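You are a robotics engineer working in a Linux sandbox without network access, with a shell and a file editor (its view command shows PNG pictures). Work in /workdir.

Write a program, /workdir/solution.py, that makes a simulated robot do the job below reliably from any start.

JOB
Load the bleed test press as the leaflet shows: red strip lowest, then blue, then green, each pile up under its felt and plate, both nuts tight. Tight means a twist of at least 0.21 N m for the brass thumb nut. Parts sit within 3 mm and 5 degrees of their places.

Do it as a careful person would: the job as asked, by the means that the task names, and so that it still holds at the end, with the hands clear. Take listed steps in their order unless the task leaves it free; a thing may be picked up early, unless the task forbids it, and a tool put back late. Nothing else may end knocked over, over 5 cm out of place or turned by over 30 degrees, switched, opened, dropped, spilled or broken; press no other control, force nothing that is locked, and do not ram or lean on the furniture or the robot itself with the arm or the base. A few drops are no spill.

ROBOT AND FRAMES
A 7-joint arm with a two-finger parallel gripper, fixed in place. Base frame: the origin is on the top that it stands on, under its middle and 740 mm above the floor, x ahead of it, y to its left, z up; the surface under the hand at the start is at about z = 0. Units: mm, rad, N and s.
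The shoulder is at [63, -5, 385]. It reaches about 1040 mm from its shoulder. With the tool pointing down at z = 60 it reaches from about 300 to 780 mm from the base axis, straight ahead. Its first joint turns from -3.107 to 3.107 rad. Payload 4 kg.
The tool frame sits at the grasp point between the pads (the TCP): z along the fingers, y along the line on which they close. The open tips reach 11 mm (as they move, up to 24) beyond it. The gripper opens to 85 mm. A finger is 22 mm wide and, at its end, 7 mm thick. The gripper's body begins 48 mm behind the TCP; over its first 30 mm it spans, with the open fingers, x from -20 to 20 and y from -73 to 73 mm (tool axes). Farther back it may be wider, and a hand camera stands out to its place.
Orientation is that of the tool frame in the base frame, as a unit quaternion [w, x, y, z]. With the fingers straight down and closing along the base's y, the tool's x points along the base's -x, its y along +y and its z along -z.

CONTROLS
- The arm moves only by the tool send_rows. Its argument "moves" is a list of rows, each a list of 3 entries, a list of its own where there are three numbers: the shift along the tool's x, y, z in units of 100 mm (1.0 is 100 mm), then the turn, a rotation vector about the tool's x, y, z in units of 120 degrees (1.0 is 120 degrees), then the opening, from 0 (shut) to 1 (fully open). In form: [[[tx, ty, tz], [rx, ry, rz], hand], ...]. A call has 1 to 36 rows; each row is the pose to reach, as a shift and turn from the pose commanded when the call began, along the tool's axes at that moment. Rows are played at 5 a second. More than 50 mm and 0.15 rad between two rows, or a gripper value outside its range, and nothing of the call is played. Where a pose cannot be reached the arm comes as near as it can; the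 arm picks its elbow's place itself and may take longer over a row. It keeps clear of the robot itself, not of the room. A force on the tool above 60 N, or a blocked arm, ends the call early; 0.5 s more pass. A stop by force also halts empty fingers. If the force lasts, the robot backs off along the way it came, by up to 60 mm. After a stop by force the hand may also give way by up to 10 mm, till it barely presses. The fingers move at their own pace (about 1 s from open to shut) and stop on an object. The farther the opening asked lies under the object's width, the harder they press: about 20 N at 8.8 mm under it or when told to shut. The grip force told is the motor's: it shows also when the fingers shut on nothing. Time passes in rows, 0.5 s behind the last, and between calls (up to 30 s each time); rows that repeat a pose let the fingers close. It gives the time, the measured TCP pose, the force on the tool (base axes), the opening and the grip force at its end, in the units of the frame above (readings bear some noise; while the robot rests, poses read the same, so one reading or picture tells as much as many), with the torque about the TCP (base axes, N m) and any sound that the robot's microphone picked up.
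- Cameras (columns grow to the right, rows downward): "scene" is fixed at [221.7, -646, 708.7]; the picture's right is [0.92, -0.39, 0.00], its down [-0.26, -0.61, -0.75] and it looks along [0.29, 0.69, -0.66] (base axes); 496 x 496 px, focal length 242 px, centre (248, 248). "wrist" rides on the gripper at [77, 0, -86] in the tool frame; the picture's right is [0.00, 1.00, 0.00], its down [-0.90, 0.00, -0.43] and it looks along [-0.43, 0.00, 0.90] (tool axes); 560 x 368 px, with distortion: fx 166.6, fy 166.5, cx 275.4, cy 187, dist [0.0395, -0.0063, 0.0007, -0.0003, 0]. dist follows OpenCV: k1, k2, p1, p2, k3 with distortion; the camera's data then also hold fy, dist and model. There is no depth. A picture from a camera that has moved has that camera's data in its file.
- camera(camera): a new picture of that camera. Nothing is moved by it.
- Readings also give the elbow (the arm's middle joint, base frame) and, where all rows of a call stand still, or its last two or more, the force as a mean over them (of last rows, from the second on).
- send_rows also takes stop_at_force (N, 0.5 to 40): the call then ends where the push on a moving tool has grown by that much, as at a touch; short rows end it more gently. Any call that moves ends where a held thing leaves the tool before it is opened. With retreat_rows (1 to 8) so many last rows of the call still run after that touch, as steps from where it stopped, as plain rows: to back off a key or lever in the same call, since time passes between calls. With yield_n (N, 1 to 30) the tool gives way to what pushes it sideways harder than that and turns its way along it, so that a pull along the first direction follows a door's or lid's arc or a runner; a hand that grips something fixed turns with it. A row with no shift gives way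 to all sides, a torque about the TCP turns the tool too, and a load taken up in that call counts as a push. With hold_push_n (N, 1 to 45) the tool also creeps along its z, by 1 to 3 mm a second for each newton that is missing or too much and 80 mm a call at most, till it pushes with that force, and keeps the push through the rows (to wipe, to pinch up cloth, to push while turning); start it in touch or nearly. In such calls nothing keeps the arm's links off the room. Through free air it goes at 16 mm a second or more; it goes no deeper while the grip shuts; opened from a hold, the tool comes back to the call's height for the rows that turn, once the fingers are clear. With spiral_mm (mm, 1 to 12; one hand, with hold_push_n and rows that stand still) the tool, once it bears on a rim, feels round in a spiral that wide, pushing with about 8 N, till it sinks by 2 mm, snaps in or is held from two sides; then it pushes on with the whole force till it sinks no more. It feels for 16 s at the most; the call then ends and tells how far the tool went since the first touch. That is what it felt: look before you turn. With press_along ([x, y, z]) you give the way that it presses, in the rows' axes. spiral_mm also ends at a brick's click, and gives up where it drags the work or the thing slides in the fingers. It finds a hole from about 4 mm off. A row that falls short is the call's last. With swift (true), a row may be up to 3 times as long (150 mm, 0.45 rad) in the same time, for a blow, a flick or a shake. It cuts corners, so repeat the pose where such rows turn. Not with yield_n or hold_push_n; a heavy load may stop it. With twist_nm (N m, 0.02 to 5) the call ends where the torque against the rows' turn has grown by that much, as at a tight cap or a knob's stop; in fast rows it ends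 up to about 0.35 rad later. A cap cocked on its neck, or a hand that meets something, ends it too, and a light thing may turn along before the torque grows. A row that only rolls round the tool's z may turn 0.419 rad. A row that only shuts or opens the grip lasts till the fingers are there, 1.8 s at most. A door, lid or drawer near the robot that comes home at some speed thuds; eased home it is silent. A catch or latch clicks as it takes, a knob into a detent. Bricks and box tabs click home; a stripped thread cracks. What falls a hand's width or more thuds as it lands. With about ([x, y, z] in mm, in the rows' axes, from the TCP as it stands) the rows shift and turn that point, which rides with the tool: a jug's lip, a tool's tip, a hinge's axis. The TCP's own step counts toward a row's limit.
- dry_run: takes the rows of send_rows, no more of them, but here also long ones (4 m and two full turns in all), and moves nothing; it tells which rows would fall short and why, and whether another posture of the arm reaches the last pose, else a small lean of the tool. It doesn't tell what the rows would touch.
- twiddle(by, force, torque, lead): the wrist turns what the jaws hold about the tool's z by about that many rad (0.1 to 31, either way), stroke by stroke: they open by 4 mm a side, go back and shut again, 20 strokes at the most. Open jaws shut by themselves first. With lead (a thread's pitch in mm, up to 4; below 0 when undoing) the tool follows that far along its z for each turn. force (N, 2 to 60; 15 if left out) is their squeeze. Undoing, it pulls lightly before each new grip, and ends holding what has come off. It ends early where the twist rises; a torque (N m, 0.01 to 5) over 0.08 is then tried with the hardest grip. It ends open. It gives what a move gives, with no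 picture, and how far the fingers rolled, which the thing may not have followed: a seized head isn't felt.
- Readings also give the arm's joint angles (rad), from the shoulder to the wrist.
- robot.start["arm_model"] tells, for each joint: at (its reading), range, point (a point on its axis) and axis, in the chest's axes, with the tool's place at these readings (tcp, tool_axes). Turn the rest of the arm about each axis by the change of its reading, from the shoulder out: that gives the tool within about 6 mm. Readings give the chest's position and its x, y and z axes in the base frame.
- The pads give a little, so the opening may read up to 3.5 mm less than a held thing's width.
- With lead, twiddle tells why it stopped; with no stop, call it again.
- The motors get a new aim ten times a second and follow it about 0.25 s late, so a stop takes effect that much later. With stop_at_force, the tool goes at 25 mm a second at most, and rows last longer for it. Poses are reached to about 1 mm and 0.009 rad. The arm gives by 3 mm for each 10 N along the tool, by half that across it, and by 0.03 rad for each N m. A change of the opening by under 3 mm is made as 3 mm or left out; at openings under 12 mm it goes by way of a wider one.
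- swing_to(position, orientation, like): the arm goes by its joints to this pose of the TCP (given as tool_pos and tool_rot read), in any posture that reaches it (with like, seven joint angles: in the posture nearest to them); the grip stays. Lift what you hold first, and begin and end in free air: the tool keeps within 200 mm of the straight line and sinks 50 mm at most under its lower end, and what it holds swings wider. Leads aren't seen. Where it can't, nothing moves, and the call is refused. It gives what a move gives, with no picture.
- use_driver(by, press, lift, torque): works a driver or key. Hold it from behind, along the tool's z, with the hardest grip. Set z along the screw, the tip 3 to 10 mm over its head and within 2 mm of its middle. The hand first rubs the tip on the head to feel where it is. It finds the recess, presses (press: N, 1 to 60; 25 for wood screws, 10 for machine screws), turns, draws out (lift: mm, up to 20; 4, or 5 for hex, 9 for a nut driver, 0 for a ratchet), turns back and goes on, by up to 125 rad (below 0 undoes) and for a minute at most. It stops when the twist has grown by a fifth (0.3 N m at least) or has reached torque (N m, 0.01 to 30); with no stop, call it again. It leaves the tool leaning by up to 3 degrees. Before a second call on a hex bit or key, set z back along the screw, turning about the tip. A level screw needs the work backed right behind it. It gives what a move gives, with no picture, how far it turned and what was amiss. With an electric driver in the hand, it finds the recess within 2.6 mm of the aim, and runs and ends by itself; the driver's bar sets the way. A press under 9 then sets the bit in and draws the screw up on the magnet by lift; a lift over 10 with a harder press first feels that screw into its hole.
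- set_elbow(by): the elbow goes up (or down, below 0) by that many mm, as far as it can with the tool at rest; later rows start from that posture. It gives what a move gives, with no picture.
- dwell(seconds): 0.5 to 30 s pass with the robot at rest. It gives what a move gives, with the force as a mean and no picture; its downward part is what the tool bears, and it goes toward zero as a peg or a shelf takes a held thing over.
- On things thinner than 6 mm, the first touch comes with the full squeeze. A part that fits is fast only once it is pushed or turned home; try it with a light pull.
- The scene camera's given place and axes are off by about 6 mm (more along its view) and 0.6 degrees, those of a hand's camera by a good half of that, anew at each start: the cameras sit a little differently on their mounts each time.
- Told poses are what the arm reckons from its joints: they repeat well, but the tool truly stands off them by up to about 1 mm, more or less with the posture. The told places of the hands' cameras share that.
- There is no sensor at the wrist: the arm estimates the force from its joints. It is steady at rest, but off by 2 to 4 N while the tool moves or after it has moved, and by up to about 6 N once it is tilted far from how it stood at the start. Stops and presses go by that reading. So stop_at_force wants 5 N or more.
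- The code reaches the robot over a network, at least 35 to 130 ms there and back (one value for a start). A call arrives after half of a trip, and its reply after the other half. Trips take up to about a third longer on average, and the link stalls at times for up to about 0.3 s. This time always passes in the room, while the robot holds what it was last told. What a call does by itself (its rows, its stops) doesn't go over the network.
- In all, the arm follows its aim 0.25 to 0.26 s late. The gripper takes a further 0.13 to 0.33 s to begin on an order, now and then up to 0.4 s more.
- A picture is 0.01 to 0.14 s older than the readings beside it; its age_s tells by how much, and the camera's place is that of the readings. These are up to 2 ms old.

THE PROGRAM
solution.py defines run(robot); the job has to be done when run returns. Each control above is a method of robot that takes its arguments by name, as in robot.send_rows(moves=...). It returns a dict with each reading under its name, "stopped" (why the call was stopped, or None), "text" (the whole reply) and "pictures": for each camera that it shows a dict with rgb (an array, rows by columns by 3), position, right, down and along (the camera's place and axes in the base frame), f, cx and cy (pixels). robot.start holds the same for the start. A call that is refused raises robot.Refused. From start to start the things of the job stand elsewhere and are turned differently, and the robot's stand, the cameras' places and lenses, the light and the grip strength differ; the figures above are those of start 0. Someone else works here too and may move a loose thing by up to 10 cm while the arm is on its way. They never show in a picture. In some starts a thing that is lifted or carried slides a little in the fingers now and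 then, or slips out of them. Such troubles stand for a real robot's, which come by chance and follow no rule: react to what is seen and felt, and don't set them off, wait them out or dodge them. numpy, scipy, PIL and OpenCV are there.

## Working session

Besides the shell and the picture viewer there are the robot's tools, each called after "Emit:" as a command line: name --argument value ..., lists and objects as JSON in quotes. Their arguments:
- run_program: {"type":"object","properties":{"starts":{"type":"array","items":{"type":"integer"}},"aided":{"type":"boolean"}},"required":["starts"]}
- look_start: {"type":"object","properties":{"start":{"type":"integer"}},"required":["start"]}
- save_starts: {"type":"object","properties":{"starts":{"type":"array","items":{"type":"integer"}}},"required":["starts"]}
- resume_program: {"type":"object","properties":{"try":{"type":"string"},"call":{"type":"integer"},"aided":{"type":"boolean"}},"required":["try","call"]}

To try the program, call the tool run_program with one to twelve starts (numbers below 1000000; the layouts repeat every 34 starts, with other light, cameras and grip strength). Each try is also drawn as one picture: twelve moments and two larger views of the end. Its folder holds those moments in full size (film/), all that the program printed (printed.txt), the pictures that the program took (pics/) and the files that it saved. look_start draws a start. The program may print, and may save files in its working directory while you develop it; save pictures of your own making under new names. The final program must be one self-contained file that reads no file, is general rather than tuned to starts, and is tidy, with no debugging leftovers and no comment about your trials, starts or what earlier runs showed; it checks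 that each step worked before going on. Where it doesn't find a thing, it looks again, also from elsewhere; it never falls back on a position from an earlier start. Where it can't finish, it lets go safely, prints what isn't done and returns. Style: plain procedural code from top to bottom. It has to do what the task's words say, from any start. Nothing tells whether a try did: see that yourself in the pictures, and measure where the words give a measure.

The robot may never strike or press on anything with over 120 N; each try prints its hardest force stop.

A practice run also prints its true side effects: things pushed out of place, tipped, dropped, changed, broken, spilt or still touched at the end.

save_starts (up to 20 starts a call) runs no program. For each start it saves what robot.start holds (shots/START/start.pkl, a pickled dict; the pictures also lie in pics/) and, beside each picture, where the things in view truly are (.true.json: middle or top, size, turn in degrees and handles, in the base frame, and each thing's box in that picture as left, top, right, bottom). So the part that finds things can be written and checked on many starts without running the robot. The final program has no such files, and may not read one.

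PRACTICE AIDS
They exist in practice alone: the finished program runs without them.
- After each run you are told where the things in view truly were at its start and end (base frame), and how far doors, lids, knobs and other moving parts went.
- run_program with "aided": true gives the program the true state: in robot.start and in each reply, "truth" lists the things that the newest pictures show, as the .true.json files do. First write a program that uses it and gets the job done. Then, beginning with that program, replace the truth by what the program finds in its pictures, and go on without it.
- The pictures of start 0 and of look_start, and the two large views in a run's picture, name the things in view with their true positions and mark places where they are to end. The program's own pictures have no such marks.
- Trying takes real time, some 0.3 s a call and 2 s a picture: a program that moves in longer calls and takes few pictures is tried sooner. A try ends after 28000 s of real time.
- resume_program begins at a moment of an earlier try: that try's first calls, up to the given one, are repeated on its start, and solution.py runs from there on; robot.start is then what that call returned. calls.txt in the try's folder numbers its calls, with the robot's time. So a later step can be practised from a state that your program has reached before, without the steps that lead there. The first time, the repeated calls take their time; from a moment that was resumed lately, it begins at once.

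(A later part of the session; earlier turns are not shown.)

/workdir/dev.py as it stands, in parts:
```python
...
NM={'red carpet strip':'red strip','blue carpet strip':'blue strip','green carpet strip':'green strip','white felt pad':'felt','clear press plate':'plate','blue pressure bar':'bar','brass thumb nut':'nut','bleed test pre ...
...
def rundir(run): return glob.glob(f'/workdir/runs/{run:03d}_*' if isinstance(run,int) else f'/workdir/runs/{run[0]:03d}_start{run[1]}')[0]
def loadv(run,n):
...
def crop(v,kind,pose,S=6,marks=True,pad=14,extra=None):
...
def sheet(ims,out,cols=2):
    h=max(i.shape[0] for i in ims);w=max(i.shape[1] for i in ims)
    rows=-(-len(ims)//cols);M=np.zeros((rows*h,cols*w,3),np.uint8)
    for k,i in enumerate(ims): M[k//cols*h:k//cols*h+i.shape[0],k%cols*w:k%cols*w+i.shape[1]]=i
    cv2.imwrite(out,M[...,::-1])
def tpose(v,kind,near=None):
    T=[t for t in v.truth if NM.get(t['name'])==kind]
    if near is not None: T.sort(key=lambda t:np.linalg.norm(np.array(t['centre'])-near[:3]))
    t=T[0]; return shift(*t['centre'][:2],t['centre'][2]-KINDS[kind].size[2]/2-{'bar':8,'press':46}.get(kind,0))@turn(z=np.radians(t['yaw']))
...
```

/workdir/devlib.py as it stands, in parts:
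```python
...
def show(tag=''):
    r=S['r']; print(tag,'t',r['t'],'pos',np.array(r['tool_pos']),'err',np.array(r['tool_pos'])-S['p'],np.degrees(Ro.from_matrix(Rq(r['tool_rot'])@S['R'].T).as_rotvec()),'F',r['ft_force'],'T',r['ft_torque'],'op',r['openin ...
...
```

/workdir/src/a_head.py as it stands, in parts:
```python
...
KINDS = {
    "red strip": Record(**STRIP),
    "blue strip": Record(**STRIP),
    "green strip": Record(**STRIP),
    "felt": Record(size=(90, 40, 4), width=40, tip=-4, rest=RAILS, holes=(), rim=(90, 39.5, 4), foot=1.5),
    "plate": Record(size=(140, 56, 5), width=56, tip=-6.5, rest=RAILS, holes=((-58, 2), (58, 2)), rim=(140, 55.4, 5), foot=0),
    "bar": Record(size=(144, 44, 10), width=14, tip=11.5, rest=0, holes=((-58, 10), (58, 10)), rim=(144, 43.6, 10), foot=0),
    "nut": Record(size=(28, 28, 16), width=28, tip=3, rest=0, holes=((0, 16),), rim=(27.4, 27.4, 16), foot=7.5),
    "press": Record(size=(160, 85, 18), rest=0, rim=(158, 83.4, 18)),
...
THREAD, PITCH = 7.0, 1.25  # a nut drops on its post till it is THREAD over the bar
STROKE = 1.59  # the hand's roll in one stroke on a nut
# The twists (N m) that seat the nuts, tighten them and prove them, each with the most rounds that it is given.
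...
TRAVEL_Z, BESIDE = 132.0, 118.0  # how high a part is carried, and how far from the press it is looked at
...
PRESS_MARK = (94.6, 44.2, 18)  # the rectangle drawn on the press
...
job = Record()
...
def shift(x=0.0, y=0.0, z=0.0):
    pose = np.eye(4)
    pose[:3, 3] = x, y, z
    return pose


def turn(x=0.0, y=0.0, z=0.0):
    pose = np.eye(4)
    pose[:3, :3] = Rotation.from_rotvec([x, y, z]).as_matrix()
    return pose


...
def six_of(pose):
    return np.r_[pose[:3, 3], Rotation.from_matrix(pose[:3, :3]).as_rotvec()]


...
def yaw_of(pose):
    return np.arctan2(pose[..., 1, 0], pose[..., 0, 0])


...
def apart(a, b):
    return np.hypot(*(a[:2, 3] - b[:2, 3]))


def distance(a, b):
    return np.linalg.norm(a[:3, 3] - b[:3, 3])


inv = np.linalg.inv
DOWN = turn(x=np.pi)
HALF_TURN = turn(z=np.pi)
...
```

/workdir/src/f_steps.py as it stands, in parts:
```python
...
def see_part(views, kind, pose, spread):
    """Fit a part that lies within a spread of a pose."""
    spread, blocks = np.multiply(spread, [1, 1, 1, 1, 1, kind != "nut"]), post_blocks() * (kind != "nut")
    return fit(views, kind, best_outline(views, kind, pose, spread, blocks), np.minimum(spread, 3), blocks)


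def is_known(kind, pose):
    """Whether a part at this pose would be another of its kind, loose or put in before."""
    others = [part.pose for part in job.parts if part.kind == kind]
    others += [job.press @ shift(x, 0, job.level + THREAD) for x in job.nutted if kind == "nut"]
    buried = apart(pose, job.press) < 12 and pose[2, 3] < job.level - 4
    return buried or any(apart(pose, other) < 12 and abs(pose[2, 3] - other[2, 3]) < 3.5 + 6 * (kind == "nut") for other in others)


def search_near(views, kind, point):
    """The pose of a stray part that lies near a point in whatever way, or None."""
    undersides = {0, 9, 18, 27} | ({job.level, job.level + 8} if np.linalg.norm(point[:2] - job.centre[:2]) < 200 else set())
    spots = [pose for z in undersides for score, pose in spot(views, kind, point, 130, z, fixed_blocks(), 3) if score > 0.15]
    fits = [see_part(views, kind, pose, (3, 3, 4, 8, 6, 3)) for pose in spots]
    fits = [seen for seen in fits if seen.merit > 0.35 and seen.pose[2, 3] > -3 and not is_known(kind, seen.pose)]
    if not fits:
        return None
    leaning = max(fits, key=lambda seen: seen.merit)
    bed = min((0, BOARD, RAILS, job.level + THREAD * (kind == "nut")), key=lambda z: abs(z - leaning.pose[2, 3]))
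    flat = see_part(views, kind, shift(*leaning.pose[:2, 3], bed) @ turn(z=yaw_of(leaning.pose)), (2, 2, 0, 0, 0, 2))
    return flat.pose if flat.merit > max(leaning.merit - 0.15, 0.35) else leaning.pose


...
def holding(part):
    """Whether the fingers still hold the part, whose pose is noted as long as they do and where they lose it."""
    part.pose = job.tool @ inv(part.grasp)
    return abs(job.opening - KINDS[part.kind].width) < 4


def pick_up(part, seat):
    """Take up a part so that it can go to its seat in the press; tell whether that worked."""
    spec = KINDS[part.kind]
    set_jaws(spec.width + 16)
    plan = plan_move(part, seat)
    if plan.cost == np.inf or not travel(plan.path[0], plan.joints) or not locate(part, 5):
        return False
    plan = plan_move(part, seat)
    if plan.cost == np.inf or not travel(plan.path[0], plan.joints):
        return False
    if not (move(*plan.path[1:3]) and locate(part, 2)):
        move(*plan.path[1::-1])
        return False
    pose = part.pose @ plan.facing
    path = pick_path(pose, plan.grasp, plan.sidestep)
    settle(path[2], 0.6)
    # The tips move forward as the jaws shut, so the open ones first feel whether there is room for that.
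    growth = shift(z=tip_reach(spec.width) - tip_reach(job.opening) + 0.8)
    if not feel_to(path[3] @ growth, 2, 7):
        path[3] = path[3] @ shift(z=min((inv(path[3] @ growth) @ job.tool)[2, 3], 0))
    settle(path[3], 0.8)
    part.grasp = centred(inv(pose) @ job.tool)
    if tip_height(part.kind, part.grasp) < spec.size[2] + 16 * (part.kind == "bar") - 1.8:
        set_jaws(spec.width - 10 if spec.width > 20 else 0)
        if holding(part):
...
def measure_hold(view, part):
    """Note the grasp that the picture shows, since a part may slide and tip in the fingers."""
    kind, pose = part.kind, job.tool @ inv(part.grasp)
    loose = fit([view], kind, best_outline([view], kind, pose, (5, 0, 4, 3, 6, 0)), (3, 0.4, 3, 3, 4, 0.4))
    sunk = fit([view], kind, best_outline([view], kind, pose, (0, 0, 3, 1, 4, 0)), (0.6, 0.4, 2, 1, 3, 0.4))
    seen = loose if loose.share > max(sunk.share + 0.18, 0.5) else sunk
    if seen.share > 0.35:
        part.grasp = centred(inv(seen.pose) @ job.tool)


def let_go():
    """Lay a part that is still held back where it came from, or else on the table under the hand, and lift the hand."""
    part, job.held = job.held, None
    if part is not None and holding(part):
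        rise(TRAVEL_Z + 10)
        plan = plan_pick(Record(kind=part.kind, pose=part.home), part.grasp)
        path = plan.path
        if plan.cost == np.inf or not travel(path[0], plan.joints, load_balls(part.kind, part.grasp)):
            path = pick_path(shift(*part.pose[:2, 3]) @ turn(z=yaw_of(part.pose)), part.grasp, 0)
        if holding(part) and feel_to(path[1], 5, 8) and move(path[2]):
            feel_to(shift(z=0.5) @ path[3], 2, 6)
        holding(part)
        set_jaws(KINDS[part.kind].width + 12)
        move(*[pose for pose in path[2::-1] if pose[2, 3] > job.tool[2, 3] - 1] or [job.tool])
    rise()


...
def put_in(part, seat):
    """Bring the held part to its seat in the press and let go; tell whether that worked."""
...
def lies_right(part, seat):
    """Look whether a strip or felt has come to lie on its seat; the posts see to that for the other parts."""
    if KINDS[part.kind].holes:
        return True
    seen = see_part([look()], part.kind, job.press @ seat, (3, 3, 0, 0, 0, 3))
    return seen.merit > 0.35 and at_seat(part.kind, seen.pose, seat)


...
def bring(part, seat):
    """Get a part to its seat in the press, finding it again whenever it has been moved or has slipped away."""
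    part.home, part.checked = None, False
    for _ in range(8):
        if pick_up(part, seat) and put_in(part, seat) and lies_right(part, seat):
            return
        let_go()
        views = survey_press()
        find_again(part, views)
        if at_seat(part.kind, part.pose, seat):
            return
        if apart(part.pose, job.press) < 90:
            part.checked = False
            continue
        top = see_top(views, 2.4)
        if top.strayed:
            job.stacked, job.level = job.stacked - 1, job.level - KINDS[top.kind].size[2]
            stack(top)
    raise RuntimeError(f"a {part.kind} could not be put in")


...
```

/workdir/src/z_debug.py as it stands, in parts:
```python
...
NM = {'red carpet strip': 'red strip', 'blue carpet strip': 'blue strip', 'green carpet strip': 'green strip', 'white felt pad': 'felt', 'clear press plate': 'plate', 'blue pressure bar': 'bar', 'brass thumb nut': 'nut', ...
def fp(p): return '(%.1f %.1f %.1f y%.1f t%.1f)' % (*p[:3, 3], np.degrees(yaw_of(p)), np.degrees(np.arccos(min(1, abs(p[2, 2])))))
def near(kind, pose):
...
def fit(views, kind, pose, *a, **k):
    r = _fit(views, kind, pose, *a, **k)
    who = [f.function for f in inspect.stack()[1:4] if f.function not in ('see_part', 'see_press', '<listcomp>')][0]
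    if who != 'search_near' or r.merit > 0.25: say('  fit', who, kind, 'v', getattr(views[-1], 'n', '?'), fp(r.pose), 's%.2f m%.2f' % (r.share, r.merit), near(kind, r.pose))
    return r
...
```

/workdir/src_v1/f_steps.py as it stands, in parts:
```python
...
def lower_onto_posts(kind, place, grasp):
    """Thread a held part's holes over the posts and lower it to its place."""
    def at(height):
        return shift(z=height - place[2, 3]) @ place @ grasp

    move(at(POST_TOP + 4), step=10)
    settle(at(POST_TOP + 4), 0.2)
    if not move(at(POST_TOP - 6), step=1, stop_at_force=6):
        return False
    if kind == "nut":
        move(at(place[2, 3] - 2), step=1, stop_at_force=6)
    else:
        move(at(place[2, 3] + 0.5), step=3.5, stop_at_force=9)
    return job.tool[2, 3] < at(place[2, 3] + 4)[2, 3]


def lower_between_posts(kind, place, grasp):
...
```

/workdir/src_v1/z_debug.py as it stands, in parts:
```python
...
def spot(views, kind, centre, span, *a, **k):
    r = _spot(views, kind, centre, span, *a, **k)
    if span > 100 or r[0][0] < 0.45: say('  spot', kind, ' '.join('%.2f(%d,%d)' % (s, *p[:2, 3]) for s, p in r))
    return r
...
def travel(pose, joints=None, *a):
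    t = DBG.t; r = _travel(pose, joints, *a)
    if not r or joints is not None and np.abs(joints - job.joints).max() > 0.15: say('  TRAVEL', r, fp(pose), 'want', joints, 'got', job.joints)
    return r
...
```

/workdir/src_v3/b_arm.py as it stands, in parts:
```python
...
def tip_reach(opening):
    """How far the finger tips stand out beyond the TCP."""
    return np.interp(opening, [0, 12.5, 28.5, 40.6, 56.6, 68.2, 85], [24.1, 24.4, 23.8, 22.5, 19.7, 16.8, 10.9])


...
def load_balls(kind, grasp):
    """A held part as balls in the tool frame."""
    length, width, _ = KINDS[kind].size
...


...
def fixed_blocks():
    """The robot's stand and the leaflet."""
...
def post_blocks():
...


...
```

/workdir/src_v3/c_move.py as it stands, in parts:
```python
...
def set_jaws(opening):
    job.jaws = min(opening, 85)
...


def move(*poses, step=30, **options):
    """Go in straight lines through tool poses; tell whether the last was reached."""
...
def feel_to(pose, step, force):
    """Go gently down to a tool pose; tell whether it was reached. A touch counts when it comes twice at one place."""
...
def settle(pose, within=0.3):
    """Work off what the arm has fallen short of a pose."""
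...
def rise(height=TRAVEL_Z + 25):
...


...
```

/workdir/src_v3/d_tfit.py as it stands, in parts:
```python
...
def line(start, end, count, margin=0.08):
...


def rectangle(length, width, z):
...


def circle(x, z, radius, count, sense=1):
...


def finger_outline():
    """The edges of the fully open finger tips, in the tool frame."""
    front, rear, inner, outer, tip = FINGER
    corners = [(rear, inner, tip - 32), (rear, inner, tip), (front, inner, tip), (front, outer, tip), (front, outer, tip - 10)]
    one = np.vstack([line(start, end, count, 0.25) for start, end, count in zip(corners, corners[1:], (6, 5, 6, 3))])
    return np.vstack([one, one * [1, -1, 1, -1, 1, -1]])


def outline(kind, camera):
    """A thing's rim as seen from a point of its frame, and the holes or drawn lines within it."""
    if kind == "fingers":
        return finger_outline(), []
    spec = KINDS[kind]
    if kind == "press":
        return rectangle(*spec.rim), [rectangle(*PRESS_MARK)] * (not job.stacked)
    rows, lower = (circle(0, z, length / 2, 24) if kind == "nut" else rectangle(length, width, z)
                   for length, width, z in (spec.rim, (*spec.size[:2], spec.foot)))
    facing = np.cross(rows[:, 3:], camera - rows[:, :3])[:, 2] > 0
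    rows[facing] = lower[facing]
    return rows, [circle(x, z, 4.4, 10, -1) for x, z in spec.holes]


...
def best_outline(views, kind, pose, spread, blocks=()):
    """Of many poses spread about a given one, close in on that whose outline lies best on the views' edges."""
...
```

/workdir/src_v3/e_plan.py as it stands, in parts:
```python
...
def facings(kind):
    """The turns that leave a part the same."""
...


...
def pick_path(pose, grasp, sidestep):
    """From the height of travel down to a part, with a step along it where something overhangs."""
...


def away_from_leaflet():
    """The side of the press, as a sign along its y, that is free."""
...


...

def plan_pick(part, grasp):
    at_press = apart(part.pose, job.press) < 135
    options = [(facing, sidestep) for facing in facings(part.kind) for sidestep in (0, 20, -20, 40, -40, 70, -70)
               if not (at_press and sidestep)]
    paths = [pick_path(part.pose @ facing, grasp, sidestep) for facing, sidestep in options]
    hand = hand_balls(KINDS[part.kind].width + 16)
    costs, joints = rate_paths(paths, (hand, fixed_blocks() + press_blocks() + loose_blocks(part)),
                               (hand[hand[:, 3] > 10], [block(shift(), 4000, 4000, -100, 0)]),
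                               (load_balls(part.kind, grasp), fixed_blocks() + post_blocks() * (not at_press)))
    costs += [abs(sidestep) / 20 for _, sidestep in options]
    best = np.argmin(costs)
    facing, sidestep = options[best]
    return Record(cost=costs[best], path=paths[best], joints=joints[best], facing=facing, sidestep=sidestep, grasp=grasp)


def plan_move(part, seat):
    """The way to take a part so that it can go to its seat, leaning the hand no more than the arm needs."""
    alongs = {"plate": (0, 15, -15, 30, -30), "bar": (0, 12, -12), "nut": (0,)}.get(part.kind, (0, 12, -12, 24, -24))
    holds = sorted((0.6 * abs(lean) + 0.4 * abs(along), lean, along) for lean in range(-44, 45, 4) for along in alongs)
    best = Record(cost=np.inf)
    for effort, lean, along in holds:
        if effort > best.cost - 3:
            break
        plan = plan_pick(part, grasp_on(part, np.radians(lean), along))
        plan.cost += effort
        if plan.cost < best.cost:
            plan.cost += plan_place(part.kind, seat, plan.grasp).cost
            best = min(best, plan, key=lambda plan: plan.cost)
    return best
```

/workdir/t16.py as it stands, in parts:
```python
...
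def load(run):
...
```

```bash
cd /workdir && awk '$1>897' runs/025_start3/log.txt | grep -E "NUT|PUT|TW|FOUND" | cut -c1-200 | head -30; python3 - <<'EOF'
from dev import *
ims=[]
for n in (47,48,57,58,59,60,53,54,55,56,83,84):
    v=loadv((25,3),n)
    T=tpose(v,'nut',(job.tool@shift(z=20))[:3,3])
    ims.append(crop(v,'nut',T,S=6,pad=6,marks=False))
sheet(ims,'pics/a.png',6)
EOF
```

```text
 903.3 PUT nut True
 936.1 PUT nut True
1269.3   TW : 0.995 strokes: 1  th 11
1280.0   TW : 0.995 strokes: 1  th 12
1290.7   TW : 0.995 strokes: 1  th 12
1293.3 NUT 58.0 0.26 False q [ 0.3  0.8 -0.1  1.8  0.1  0.6  0.3] ([(96.0, 149.0)], [0.0])
1308.3   TW : 0.995 strokes: 1  th 12
1319.0   TW : 0.995 strokes: 1  th 11
1329.9   TW : 0.995 strokes: 1  th 12
1332.5 NUT -58.0 0.26 False q [ 0.4  0.6 -0.1  2.2  0.1  0.3  0.2] ([(96.0, -23.0)], [0.0])
1347.5   TW : 0.995 strokes: 1  th 11
1358.1   TW : 0.995 strokes: 1  th 12
1368.6   TW : 0.995 strokes: 1  th 12
1371.4 NUT 58.0 0.26 False q [ 0.3  0.8 -0.1  1.8  0.1  0.6  0.3] ([(96.0, -22.0)], [0.0])
1386.9   TW : 0.995 strokes: 1  th 12
1407.4   TW : 0.803 strokes: 2 sto ASKED th -29
1408.6 NUT -58.0 0.26 True q [ 0.4  0.6 -0.   2.2  0.1  0.3  0.3] ([(95.0, -136.0)], [0.0])
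1423.9   TW : 0.995 strokes: 1  th 12
1435.5   TW : 0.995 strokes: 1  th 12
1446.5   TW : 0.995 strokes: 1  th 12
1449.3 NUT 58.0 0.26 False q [ 0.3  0.8 -0.1  1.8  0.1  0.6  0.3] ([(102.0, 159.0)], [0.0])
1473.0   TW : 0.297 strokes: 2 sto ASKED th -20
1474.6 NUT -58.0 0.26 True q [ 0.4  0.6 -0.   2.2  0.   0.3  0.3] ([(95.0, -163.0)], [0.0])
1491.8   TW : 0.995 strokes: 1  th 12
1504.8   TW : 0.995 strokes: 1  th 12
1516.4   TW : 0.995 strokes: 1  th 12
1519.0 NUT 58.0 0.26 False q [ 0.3  0.8 -0.1  1.8  0.1  0.6  0.3] ([(103.0, -30.0)], [0.0])
1541.7   TW : 0.367 strokes: 2 sto ASKED th -10
1543.8 NUT -58.0 0.26 True q [ 0.4  0.6 -0.   2.2  0.   0.3  0.3] ([(95.0, 178.0)], [0.0])
1558.9   TW : 0.995 strokes: 1  th 11
```

View /workdir/pics/a.png

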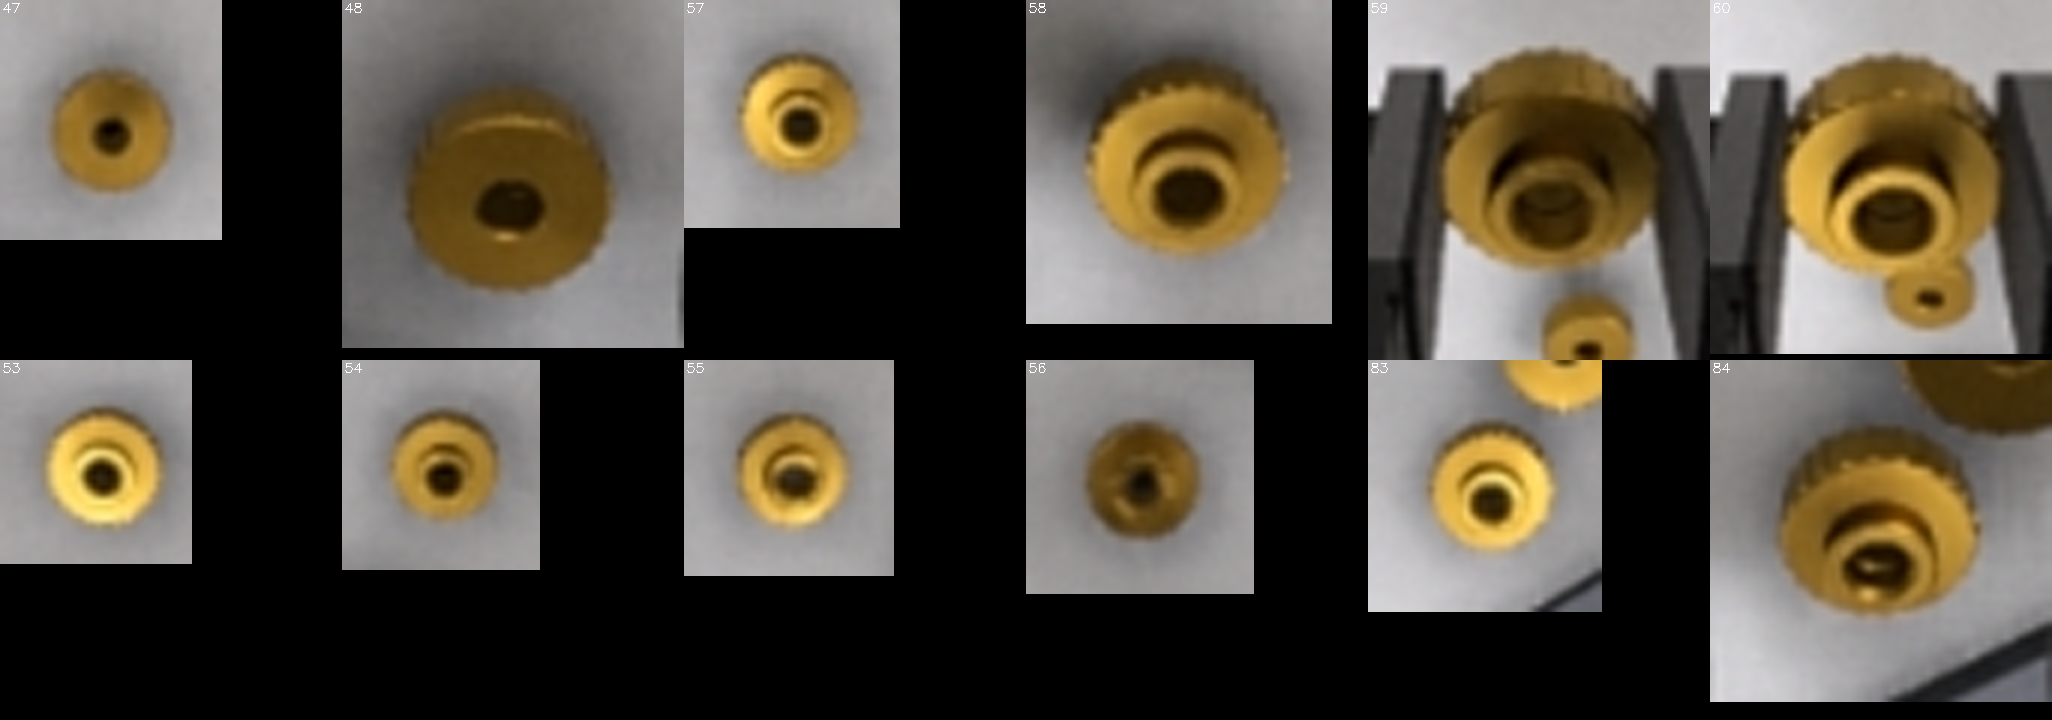

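```bash
cd /workdir && cat > t27.py <<'EOF'
from dev import *
import multiprocessing as mp
def work(a):
    run,s=a; out=[]
    for n in range(len(glob.glob(rundir((run,s))+'/v*.pkl'))):
        r=pickle.load(open(rundir((run,s))+f'/v{n:03d}.pkl','rb'))
        if r['by'][0]!='put_in' or not r['truth']: continue
        v=loadv((run,s),n); part=job.held
        if not hasattr(part,'grasp'): continue
        kind=part.kind; pose=job.tool@inv(part.grasp)
        try: T=tpose(v,kind,pose[:3,3])
        except: continue
        if distance(T,pose)>20: continue
        tilt=min([t for t in v.truth if NM.get(t['name'])==kind],key=lambda t:np.linalg.norm(t['centre']-pose[:3,3]))['tilt']
        if tilt>90: continue
        row=lambda p,sh:np.r_[((inv(pose)@p)[:3,3]-(inv(pose)@T)[:3,3])[[0,2]],np.degrees(six_of(inv(pose)@p)[4]),(inv(pose)@p)[2,3],sh]
        res=[row(pose,0)]
        for sp,sl in ((None,(0.6,0.4,2,1,1.5,0.4)),((0,0,3,1,1.5,0),(0.6,0.4,2,1,1.5,0.4)),((5, 0, 4, 3, 6, 0), (3, 0.4, 3, 3, 4, 0.4))):
            f = fit([v], kind, pose if sp is None else best_outline([v], kind, shift(z=-2)@pose, sp), sl)
            res.append(row(f.pose,f.share))
        out.append((run,s,n,kind,np.array(res),tilt))
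    return out
if __name__=='__main__':
    A=[(int(d[5:8]),int(d.split('start')[1])) for d in sorted(glob.glob('runs/02[15]_*')+glob.glob('runs/019_*'))]
    R=sum(mp.Pool(2).map(work,A),[]); pickle.dump(R,open('hold.pkl','wb'))
EOF
time python3 t27.py; python3 - <<'EOF'
import pickle,numpy as np
np.set_printoptions(precision=2,suppress=True,linewidth=200)
R=pickle.load(open('/workdir/hold.pkl','rb'))
print(len(R),np.bincount([r[5] for r in R]))
def pick(X):
    b=1
    for k in (2,3):
        if X[k,4]>max(X[b,4]+0.18,0.5) and X[k,3]<2.5: b=k
    return b if X[b,4]>0.35 else 0
for k in ('strip','felt','plate','bar','nut'):
    Q=[r for r in R if k in r[3]]; X=np.array([np.vstack([r[4],r[4][pick(r[4])]]) for r in Q])
    print(k,len(Q),np.bincount([pick(r[4]) for r in Q]),'\n x mean',X[...,0].mean(0),'sd',X[...,0].std(0),'max',np.abs(X[...,0]).max(0),'\n z mean',X[...,1].mean(0),'sd',X[...,1].std(0),'max',np.abs(X[...,1]).max(0),'tilt max',np.abs(X[...,2]).max(0))
for r in R:
    X=r[4]; b=pick(X)
    if b!=1 or abs(X[b,0])>1.8 or abs(X[b,1])>2 or r[5]>2: print(r[:4],'tilt',r[5],'pick',b,'dead',X[0,:2],*X[1:])
EOF
```

```text
343 [200 129   7   4   1   0   0   0   2]
strip 85 [ 0 76  8  1] 
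 x mean [-0.5  -0.19 -0.01 -0.27 -0.07] sd [0.98 0.84 0.64 1.03 0.67] max [2.8  3.81 2.01 3.25 2.06] 
 z mean [ 0.05 -0.3  -0.45 -0.43 -0.5 ] sd [1.13 0.92 0.77 0.88 0.71] max [4.8  3.4  2.31 2.55 2.23] tilt max [0.   3.23 1.81 2.44 1.66]
felt 97 [ 0 92  3  2] 
 x mean [0.44 0.27 0.35 0.13 0.23] sd [0.62 0.63 0.59 0.74 0.63] max [2.53 2.   2.16 1.99 1.85] 
 z mean [-0.08  0.43  0.55  1.2   0.4 ] sd [0.62 0.72 0.93 2.68 0.75] max [3.17 2.32 2.51 7.58 2.32] tilt max [ 0.    1.53  4.32 13.58  1.7 ]
plate 87 [ 0 86  0  1] 
 x mean [0.43 0.4  0.42 0.32 0.38] sd [0.65 0.76 0.77 0.87 0.79] max [2.01 2.03 2.02 2.05 2.03] 
 z mean [0.52 0.4  0.12 0.14 0.4 ] sd [1.3  1.12 1.2  1.2  1.12] max [6.61 3.74 3.58 3.54 3.74] tilt max [0.   2.17 3.46 3.49 2.17]
bar 25 [ 0 24  1] 
 x mean [0.32 0.35 0.47 0.48 0.46] sd [0.55 0.54 0.43 0.44 0.4 ] max [1.47 1.53 1.43 1.48 1.17] 
 z mean [0.3  0.6  0.37 0.44 0.62] sd [1.05 0.9  0.59 0.64 0.92] max [5.1  4.23 1.64 2.11 4.23] tilt max [0.   3.97 0.57 0.57 3.97]
nut 49 [ 0 49] 
 x mean [0.44 0.87 0.86 1.99 0.87] sd [0.55 0.49 0.49 0.68 0.49] max [1.87 2.05 2.14 3.72 2.05] 
 z mean [-0.16  0.78  0.82  1.92  0.78] sd [0.47 0.54 0.55 0.95 0.54] max [1.2  2.17 2.2  3.6  2.17] tilt max [0.   1.56 2.23 2.39 1.56]
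(19, 3, 68, 'felt') tilt 0 pick 2 dead [ 1.2  -0.19] [ 0.73  0.53 -0.51  0.71  0.67] [ 1.11  1.63 -1.54  1.82  0.94] [ 0.62  0.42 -0.5   0.6   0.67]
(19, 4, 43, 'green strip') tilt 1 pick 2 dead [-0.74  3.7 ] [-1.29  1.61  0.67 -2.09  0.56] [ 0.47 -0.55  0.43 -4.25  1.  ] [ 0.95  0.32 -0.32 -3.38  1.  ]
(19, 4, 47, 'felt') tilt 3 pick 1 dead [0.36 3.17] [-0.23  0.06  1.03 -3.11  0.88] [-0.19 -0.73  2.35 -3.9   1.  ] [-0.14 -1.3   3.47 -4.47  0.88]
(19, 4, 51, 'plate') tilt 0 pick 1 dead [ 1.61 -0.09] [ 2.03  0.31 -0.25  0.4   0.68] [ 2.02  0.29 -0.25  0.39  0.68] [ 2.05  0.35 -0.28  0.44  0.71]
(19, 9, 21, 'blue strip') tilt 1 pick 2 dead [-1.31  4.6 ] [-1.47  3.28  3.23 -1.32  0.5 ] [ 0.06 -0.9   0.66 -5.5   1.  ] [ 0.41 -0.44  0.38 -5.05  1.  ]
(19, 9, 40, 'plate') tilt 0 pick 1 dead [-0.09  5.89] [-1.    3.05  0.57 -2.85  0.61] [-0.03  0.53  0.03 -5.36  0.71] [-1.75  0.28 -0.33 -5.62  0.79]
(19, 9, 41, 'plate') tilt 0 pick 1 dead [-2.01  0.46] [-2.01  0.45 -0.34 -0.01  0.71] [-2.    0.47 -0.34  0.    0.71] [-0.06  0.89 -0.06  0.43  0.61]
(19, 9, 42, 'plate') tilt 3 pick 1 dead [0.83 4.65] [ 0.6   3.74 -0.46 -0.91  0.52] [ 1.    0.8  -3.46 -3.85  0.68] [ 1.05  0.86 -3.49 -3.79  0.64]
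(21, 10, 25, 'felt') tilt 1 pick 3 dead [ 1.36 -0.63] [ 0.91 -0.04 -0.32  0.59  0.8 ] [ 1.05  0.23 -0.53  0.87  0.8 ] [-1.17 -1.17 -1.16 -0.53  1.  ]
(21, 10, 32, 'blue strip') tilt 0 pick 2 dead [-1.2  0.7] [-0.52  0.07  2.44 -0.63  0.62] [-0.53 -1.84 -0.02 -2.54  1.  ] [-0.41 -1.68 -0.12 -2.38  1.  ]
(21, 10, 43, 'green strip') tilt 1 pick 2 dead [-2.8   0.61] [-3.81  0.27  1.29 -0.33  0.31] [-1.46 -2.18  0.58 -2.79  1.  ] [-1.01 -1.44 -0.04 -2.05  1.  ]
(21, 13, 27, 'red strip') tilt 8 pick 1 dead [ 0.23 -0.21] [-0.15 -2.23 -0.11 -2.02  0.88] [-0.16 -2.22 -0.19 -2.01  0.88] [-0.36 -2.55  0.11 -2.34  0.88]
(21, 13, 38, 'blue strip') tilt 0 pick 1 dead [-0.2  0.4] [ 0.54 -2.14  0.71 -2.55  0.94] [ 0.45 -2.31  0.9  -2.71  0.94] [ 0.55 -2.01  0.97 -2.41  0.88]
(21, 13, 42, 'felt') tilt 2 pick 2 dead [1.44 1.98] [ 1.03  1.45  1.53 -0.53  0.81] [ 1.53 -0.37 -1.7  -2.34  1.  ] [ 1.72 -0.16 -1.84 -2.13  1.  ]
(21, 13, 67, 'felt') tilt 0 pick 3 dead [ 2.53 -0.59] [ 2.    0.76 -0.38  1.35  0.8 ] [ 2.16  0.92 -0.48  1.51  0.8 ] [ 0.51 -0.56  0.45  0.04  1.  ]
(21, 14, 21, 'plate') tilt 0 pick 1 dead [ 0.25 -0.5 ] [ 0.52 -2.06  0.34 -1.55  0.68] [ 0.47 -2.14  0.63 -1.63  0.61] [ 0.84 -0.22 -0.3   0.29  0.7 ]
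(21, 14, 28, 'felt') tilt 1 pick 2 dead [1.27 0.3 ] [ 1.2   1.78 -0.15  1.48  0.81] [ 0.22  1.97 -1.48  1.67  1.  ] [-0.12  1.46 -1.2   1.16  1.  ]
(21, 18, 69, 'nut') tilt 3 pick 1 dead [-0.03 -0.63] [ 0.32  0.49 -0.04  1.12  1.  ] [ 0.36  0.54 -0.1   1.16  1.  ] [ 2.21  2.38 -2.38  3.01  1.  ]
(21, 4, 17, 'felt') tilt 1 pick 1 dead [1.48 0.3 ] [1.85 1.21 0.18 0.91 0.81] [1.92 1.38 0.03 1.08 0.81] [1.96 1.41 0.05 1.11 0.81]
(21, 4, 21, 'plate') tilt 0 pick 1 dead [1.81 0.4 ] [1.99 1.09 0.08 0.69 0.9 ] [1.99 1.08 0.09 0.68 0.9 ] [ 2.04  1.31 -0.08  0.91  0.93]
(21, 4, 59, 'nut') tilt 0 pick 1 dead [ 1.87 -0.5 ] [2.05 1.4  0.25 1.91 1.  ] [2.14 1.52 0.23 2.03 1.  ] [ 2.56  1.95 -0.13  2.45  1.  ]
(21, 5, 30, 'red strip') tilt 4 pick 1 dead [-0.36 -0.94] [ 0.47 -0.55 -1.57  0.4   0.94] [ 0.53 -0.45 -1.81  0.5   1.  ] [ 0.98  0.28 -2.44  1.22  1.  ]
(21, 5, 41, 'blue strip') tilt 1 pick 2 dead [-1.72  4.8 ] [-1.61  3.4   3.21 -1.4   0.75] [-0.55 -0.34  0.94 -5.14  1.  ] [-0.09  0.52  0.19 -4.28  1.  ]
(21, 5, 60, 'plate') tilt 1 pick 1 dead [0.45 4.81] [-0.6   3.6   0.65 -1.21  0.61] [-0.75  0.49 -1.47 -4.31  0.76] [-1.3  -0.15 -1.1  -4.96  0.79]
(21, 6, 21, 'plate') tilt 0 pick 1 dead [0.26 2.8 ] [ 0.94  2.01 -0.03 -0.8   0.79] [ 0.93  1.96  0.   -0.84  0.82] [ 0.96  2.03 -0.05 -0.77  0.79]
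(21, 6, 42, 'blue strip') tilt 8 pick 1 dead [-1.47  2.72] [-0.52  1.05  0.71 -1.68  0.88] [-0.59  1.07  1.18 -1.65  0.75] [-0.27  1.54  0.58 -1.18  0.94]
(21, 6, 46, 'felt') tilt 0 pick 1 dead [-0.05 -0.8 ] [0.39 2.32 0.06 3.13 1.  ] [ 0.48  2.51 -0.07  3.31  1.  ] [ 0.7   2.9  -0.37  3.71  1.  ]
(21, 6, 50, 'plate') tilt 1 pick 1 dead [-0.45  1.21] [ 0.08  2.35 -0.04  1.14  0.61] [ 0.08  2.36 -0.04  1.15  0.61] [ 0.14  2.43 -0.08  1.21  0.61]
(21, 6, 57, 'felt') tilt 1 pick 1 dead [-0.25 -0.8 ] [0.37 2.22 0.22 3.02 1.  ] [0.42 2.3  0.19 3.1  1.  ] [ 0.71  2.83 -0.22  3.63  1.  ]
(21, 6, 64, 'bar') tilt 0 pick 2 dead [-0.96  0.71] [-1.53  1.07 -1.32  0.37  0.59] [1.13 1.64 0.45 0.93 0.86] [1.25 2.11 0.03 1.4  0.86]
(21, 7, 32, 'plate') tilt 0 pick 1 dead [ 0.94 -0.6 ] [ 0.31 -2.    0.44 -1.4   0.68] [ 0.31 -2.01  0.44 -1.41  0.68] [ 0.2  -2.13  0.38 -1.53  0.73]
(21, 7, 35, 'green strip') tilt 1 pick 3 dead [-0.96 -1.3 ] [ 0.46 -0.8  -0.23  0.51  0.81] [ 0.34 -1.05  0.02  0.26  0.81] [ 0.9  -0.09 -0.82  1.22  1.  ]
(21, 7, 49, 'nut') tilt 1 pick 1 dead [ 1.24 -0.6 ] [1.81 0.22 0.69 0.82 1.  ] [1.77 0.22 0.87 0.82 1.  ] [ 2.99  1.44 -0.56  2.04  1.  ]
(21, 8, 24, 'blue strip') tilt 1 pick 1 dead [-2.58 -0.  ] [-1.93 -1.72 -0.63 -1.72  0.94] [-0.86 -1.93  1.2  -1.93  1.  ] [-0.3  -0.81  0.14 -0.81  1.  ]
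(25, 11, 49, 'nut') tilt 0 pick 1 dead [0.73 0.7 ] [1.34 2.17 0.97 1.47 1.  ] [1.3  2.2  1.32 1.5  1.  ] [ 2.7   3.52 -0.41  2.82  1.  ]
(25, 16, 24, 'blue strip') tilt 0 pick 2 dead [-0.97  2.1 ] [-1.2   0.52  1.   -1.58  0.62] [-0.07 -1.2   0.48 -3.3   1.  ] [ 0.24 -0.69  0.06 -2.79  1.  ]
(25, 19, 43, 'plate') tilt 0 pick 3 dead [0.72 0.11] [ 0.33  0.1   0.23 -0.01  0.54] [0.34 0.12 0.22 0.01 0.54] [-1.55 -0.34 -0.09 -0.45  0.75]
(25, 20, 24, 'blue strip') tilt 0 pick 1 dead [-2.52  0.19] [-2.06 -0.43 -1.07 -0.62  0.81] [-2.01 -0.34 -1.17 -0.53  0.81] [-1.8  -0.08 -1.32 -0.27  0.75]
(25, 21, 32, 'plate') tilt 3 pick 1 dead [-0.11  6.61] [-0.36  3.24  2.17 -3.37  0.72] [-0.09 -0.36 -2.21 -6.97  0.74] [-0.11 -0.3  -2.08 -6.91  0.74]
(25, 3, 24, 'blue strip') tilt 1 pick 2 dead [-1.5  2.8] [-1.59  0.94  1.06 -1.86  0.44] [-0.07 -0.7   0.79 -3.5   1.  ] [ 0.44  0.24 -0.06 -2.56  1.  ]
(25, 3, 46, 'bar') tilt 0 pick 1 dead [0.41 5.1 ] [ 1.02  4.23  3.97 -0.87  0.82] [ 1.43  0.02  0.33 -5.08  0.86] [ 1.48  0.19  0.12 -4.92  0.87]
(25, 9, 35, 'green strip') tilt 0 pick 2 dead [-1.35 -0.7 ] [-1.57 -0.78 -1.21 -0.08  0.75] [-0.47 -0.64 -0.13  0.06  1.  ] [-2.55 -1.16 -1.8  -0.46  0.81]
real	0m41.201s
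user	1m10.620s
sys	0m3.981s
```

```bash
cd /workdir && cp -r src src_v4 && python3 - <<'EOF'
def rep(a,b):
    global s
    assert s.count(a)==1,(s.count(a),a); s=s.replace(a,b)
p='src/a_head.py'; s=open(p).read()
rep('''rim=(27.4, 27.4, 16), foot=7.5)''','''rim=(27.4, 27.4, 16))''')
rep('''STROKE = 1.59''','''# The ways in which a nut comes to rest: the tilt of its axis in degrees, and how high the middle of its head then is.
NUT_RESTS = {0: 11.0, 41: 12.9, 90: 14.0, 180: 5.0}
STROKE = 1.59''')
open(p,'w').write(s)

p='src/d_tfit.py'; s=open(p).read()
rep('''def finger_outline():''','''def cylinder(radius, low, high, count, camera):
    """The outline of an upright cylinder as seen from any point."""
    tables = []
    for z, sense in ((high, 1), (low, -1)):
        rows, end_shows = circle(0, z, radius, count, sense), sense * (camera[2] - z) > 0
        rows[:, 3:] *= 1 if end_shows else -1
        tables.append(rows[(rows[:, :2] @ camera[:2] > radius ** 2) != end_shows])
    if np.hypot(*camera[:2]) > abs(camera[2]):
        x, y = radius * camera[:2] / np.hypot(*camera[:2])
        tables += [line((-y, x, high), (-y, x, low), count // 6, 0.2), line((y, -x, low), (y, -x, high), count // 6, 0.2)]
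    return np.vstack(tables)


def nut_outline(camera):
    """The outline of a nut's head, and of its hole and its collar where they show."""
    steep = camera[2] / np.linalg.norm(camera)
    hole = [circle(0, 16, 4.4, 10, -1)] * int(steep > 0.4) + [circle(0, 0, 4.6, 10)] * int(steep < -0.4)
    return cylinder(13.8, 7, 16, 24, camera), hole + [cylinder(7, 0, 6, 12, camera)] * int(steep < 0.5)


def finger_outline():''')
rep('''    spec = KINDS[kind]
    if kind == "press":
        return rectangle(*spec.rim), [rectangle(*PRESS_MARK)] * (not job.stacked)
    rows, lower = (circle(0, z, length / 2, 24) if kind == "nut" else rectangle(length, width, z)
                   for length, width, z in (spec.rim, (*spec.size[:2], spec.foot)))
''','''    if kind == "nut":
        return nut_outline(camera)
    spec = KINDS[kind]
    if kind == "press":
        return rectangle(*spec.rim), [rectangle(*PRESS_MARK)] * (not job.stacked)
    rows, lower = rectangle(*spec.rim), rectangle(*spec.size[:2], spec.foot)
''')
open(p,'w').write(s)

p='src/e_plan.py'; s=open(p).read()
rep('''def plan_pick(part, grasp):
    at_press = apart(part.pose, job.press) < 135
    options = [(facing, sidestep) for facing in facings(part.kind) for sidestep in (0, 20, -20, 40, -40, 70, -70)
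''','''def plan_pick(part, grasp, as_it_faces=False):
    at_press = apart(part.pose, job.press) < 135
    options = [(facing, sidestep) for facing in facings(part.kind)[:1 if as_it_faces else None]
               for sidestep in (0, 20, -20, 40, -40, 70, -70)
''')
rep('''def plan_move(part, seat):''','''def plan_tip(pose, tilt, by, as_it_faces=True):
    """The way to take a nut that lies with a tilt, its axis along the pose's x, so that it can be tipped up by so many degrees.

    The hand leans by half of that, and holds the head where the finger tips clear the table before and after.
    """
    off_middle = 0.7 * (NUT_RESTS[tilt] - NUT_RESTS[tilt - by])
    hold = shift(z=NUT_RESTS[tilt]) @ turn(y=np.radians(by / 2)) @ shift(off_middle, 0, tip_reach(28) - 3)
    plans = [plan_pick(Record(kind="nut", pose=pose), hold @ facing @ DOWN, as_it_faces) for facing in (np.eye(4), HALF_TURN)]
    return min(plans, key=lambda plan: plan.cost)


def plan_free_spot(grasp, tilt):
    """The way to set a nut down with a tilt on the free side of the press, where it can be taken and tipped again."""
    spots = [job.press @ shift(x, y * away_from_leaflet()) @ facing
             for x in (-70, 0, 70) for y in (140, 195, 250) for facing in facings("nut")]
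    plans = [plan_pick(Record(kind="nut", pose=spot), grasp, True) for spot in spots]
    costs = [plan.cost + (plan.cost < np.inf and plan_tip(spot, tilt, min(tilt, 90)).cost) for plan, spot in zip(plans, spots)]
    return plans[np.argmin(costs)]


def plan_move(part, seat):''')
rep('''                               (load_balls(part.kind, grasp), fixed_blocks() + post_blocks() * (not at_press)))''','''                               (load_balls(part.kind, grasp), fixed_blocks() + post_blocks() * (not at_press)))''')
open(p,'w').write(s)

p='src/f_steps.py'; s=open(p).read()
rep('''def is_known(kind, pose):''','''def see_stray(views, kind, pose):
    """Fit a part that may lean; a nut may also lie on its rim or on its head."""
    if kind != "nut":
        return see_part(views, kind, pose, (3, 3, 4, 8, 6, 3))
    rests = [pose @ shift(z=height) @ facing @ turn(y=np.radians(tilt)) @ shift(z=-NUT_RESTS[0])
             for tilt, height in NUT_RESTS.items() for facing in facings(kind)[:None if tilt % 180 else 1]]
    return max((fit(views, kind, rest, (3, 3, 3, 8, 4, 0)) for rest in rests), key=lambda seen: seen.merit)


def is_known(kind, pose):''')
rep('''    fits = [see_part(views, kind, pose, (3, 3, 4, 8, 6, 3)) for pose in spots]
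''','''    fits = [see_stray(views, kind, pose) for pose in spots]
''')
rep('''    return flat.pose if flat.merit > max(leaning.merit - 0.15, 0.35) else leaning.pose''','''    return flat.pose if flat.merit > max(leaning.merit - 0.15, 0.35) and leaning.pose[2, 2] > 0.9 else leaning.pose''')
rep('''    pose = part.pose @ plan.facing
    path = pick_path(pose, plan.grasp, plan.sidestep)
    settle(path[2], 0.6)
''','''    return take(part, part.pose @ plan.facing, plan)


def take(part, pose, plan):
    """From just over a part at a pose, shut the fingers on it and lift it; tell whether that worked."""
    spec, path = KINDS[part.kind], pick_path(pose, plan.grasp, plan.sidestep)
    settle(path[2], 0.6)
''')
rep('''    spec = KINDS[part.kind]
    set_jaws(spec.width + 16)
    plan = plan_move(part, seat)
''','''    set_jaws(KINDS[part.kind].width + 16)
    plan = plan_move(part, seat)
''')
rep('''    sunk = fit([view], kind, best_outline([view], kind, pose, (0, 0, 3, 1, 4, 0)), (0.6, 0.4, 2, 1, 3, 0.4))
    seen = loose if loose.share > max(sunk.share + 0.18, 0.5) else sunk
''','''    sunk = fit([view], kind, best_outline([view], kind, shift(z=-2) @ pose, (0, 0, 3, 1, 1.5, 0)), (0.6, 0.4, 2, 1, 1.5, 0.4))
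    seen = loose if loose.share > max(sunk.share + 0.18, 0.5) and loose.pose[2, 3] < pose[2, 3] + 2.5 else sunk
''')
rep('''    loose = fit([view], kind, best_outline([view], kind, pose, (5''','''    loose = fit([view], kind, best_outline([view], kind, shift(z=-2) @ pose, (5''')
rep('''def let_go():
    """Lay a part that is still held back where it came from, or else on the table under the hand, and lift the hand."""
    part, job.held = job.held, None
    if part is not None and holding(part):
        rise(TRAVEL_Z + 10)
        plan = plan_pick(Record(kind=part.kind, pose=part.home), part.grasp)
        path = plan.path
        if plan.cost == np.inf or not travel(path[0], plan.joints, load_balls(part.kind, part.grasp)):
            path = pick_path(shift(*part.pose[:2, 3]) @ turn(z=yaw_of(part.pose)), part.grasp, 0)
        if holding(part) and feel_to(path[1], 5, 8) and move(path[2]):
            feel_to(shift(z=0.5) @ path[3], 2, 6)
        holding(part)
        set_jaws(KINDS[part.kind].width + 12)
        move(*[pose for pose in path[2::-1] if pose[2, 3] > job.tool[2, 3] - 1] or [job.tool])
    rise()
''','''def set_down(part, plan):
    """Lay the held part down as planned, or else on the table under the hand."""
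    path, job.held = plan.path, None
    if plan.cost == np.inf or not travel(path[0], plan.joints, load_balls(part.kind, part.grasp)):
        path = pick_path(shift(*part.pose[:2, 3]) @ turn(z=yaw_of(part.pose)), part.grasp, 0)
    if holding(part) and feel_to(path[1], 5, 8) and move(path[2]):
        feel_to(shift(z=0.5) @ path[3], 2, 6)
    holding(part)
    set_jaws(KINDS[part.kind].width + 12)
    move(*[pose for pose in path[2::-1] if pose[2, 3] > job.tool[2, 3] - 1] or [job.tool])


def let_go():
    """Lay a part that is still held back where it came from, and lift the hand."""
    part, job.held = job.held, None
    if part is not None and holding(part):
        rise(TRAVEL_Z + 10)
        set_down(part, plan_pick(Record(kind=part.kind, pose=part.home), part.grasp))
    rise()


def tip_up(nut):
    """Carry a fallen nut to a free spot, and tip it towards upright by up to a quarter turn where the hand has room to lean."""
    axis = nut.pose[:3, 2]
    tilt = min(NUT_RESTS, key=lambda tilt: abs(np.radians(tilt) - np.arccos(axis[2])))
    lying = shift(*nut.pose[:3, 3] + NUT_RESTS[0] * axis) @ shift(z=-NUT_RESTS[tilt]) @ turn(z=np.arctan2(axis[1], axis[0]))
    set_jaws(KINDS["nut"].width + 16)
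    for by in (min(tilt, 90), 0):
        plan = plan_tip(lying, tilt, by, tilt < 180)
        if plan.cost < np.inf:
            if travel(plan.path[0], plan.joints) and move(*plan.path[1:3]) and take(nut, lying @ plan.facing, plan):
                nut.grasp = shift(z=NUT_RESTS[tilt - by]) @ turn(y=np.radians(-by)) @ shift(z=-NUT_RESTS[tilt]) @ nut.grasp
                set_down(nut, plan_free_spot(nut.grasp, tilt - by))
            return
''')
rep('''    for _ in range(8):
        if pick_up(part, seat) and put_in(part, seat) and lies_right(part, seat):
            return
''','''    for _ in range(12):
        if part.kind == "nut" and part.pose[2, 2] < 0.9:
            tip_up(part)
        elif pick_up(part, seat) and put_in(part, seat) and lies_right(part, seat):
            return
''')
open(p,'w').write(s)
p='src/z_debug.py'; s=open(p).read()
rep('''if f.function not in ('see_part', 'see_press', '<listcomp>')][0]
    if who != 'search_near' or r.merit > 0.25''','''if f.function not in ('see_part', 'see_press', '<listcomp>')][0]
    if who not in ('search_near', 'see_stray', '<genexpr>') or r.merit > 0.5''')
rep('''np.degrees(np.arccos(min(1, abs(p[2, 2])))))''','''np.degrees(np.arccos(min(1, abs(p[2, 2])))) if p is job.tool else np.degrees(np.arccos(np.clip(p[2, 2], -1, 1))))''')
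open(p,'w').write(s)
EOF
cat > t28.py <<'EOF'
from dev import *
import re
def states(views,pose):
    out={}
    for tilt,height in NUT_RESTS.items():
        F=[fit(views,'nut',pose @ shift(z=height) @ facing @ turn(y=np.radians(tilt)) @ shift(z=-NUT_RESTS[0]),(3,3,3,8,4,0)) for facing in facings('nut')[:None if tilt%180 else 1]]
        out[tilt]=max(F,key=lambda f:f.merit)
    return out
if __name__=='__main__':
    for ns,near in (((53,54,55,56),(375,44,0)),((53,54,55,56),(323,15,0)),((79,80,81,82),(300,45,0)),((79,80,81,82),(323,15,0))):
        V=[loadv((25,3),n) for n in ns]; T=tpose(V[0],'nut',np.array(near))
        t0=time.time()
        for z in (0,9):
            sc,p=spot(V,'nut',T[:3,3],20,z)[0]
            o=states(V,p); print(z,'%.2f'%sc,{k:'%.2f t%d z%.0f'%(f.merit,np.degrees(np.arccos(f.pose[2,2])),(f.pose@shift(z=11))[2,3]) for k,f in o.items()})
        print(time.time()-t0)
EOF
python3 t28.py
```

```text
0 0.89 {0: '0.91 t10 z7', 41: '0.86 t20 z8', 90: '0.67 t100 z8', 180: '0.73 t178 z5'}
9 0.68 {0: '0.86 t8 z8', 41: '0.81 t34 z7', 90: '0.63 t100 z10', 180: '0.73 t178 z5'}
7.242396593093872
0 0.92 {0: '0.91 t4 z10', 41: '0.88 t14 z10', 90: '0.57 t82 z12', 180: '0.63 t171 z9'}
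9 0.80 {0: '0.94 t6 z11', 41: '0.76 t20 z12', 90: '0.54 t88 z13', 180: '0.61 t172 z10'}
6.26317834854126
0 0.89 {0: '0.72 t9 z9', 41: '0.75 t23 z10', 90: '0.64 t98 z7', 180: '0.75 t179 z4'}
9 0.67 {0: '0.72 t8 z9', 41: '0.74 t29 z11', 90: '0.63 t97 z11', 180: '0.75 t179 z5'}
8.283092260360718
0 0.94 {0: '0.85 t4 z10', 41: '0.84 t22 z13', 90: '0.55 t102 z12', 180: '0.58 t177 z10'}
9 0.78 {0: '0.86 t5 z11', 41: '0.74 t30 z15', 90: '0.52 t93 z16', 180: '0.55 t177 z11'}
10.032048225402832
```

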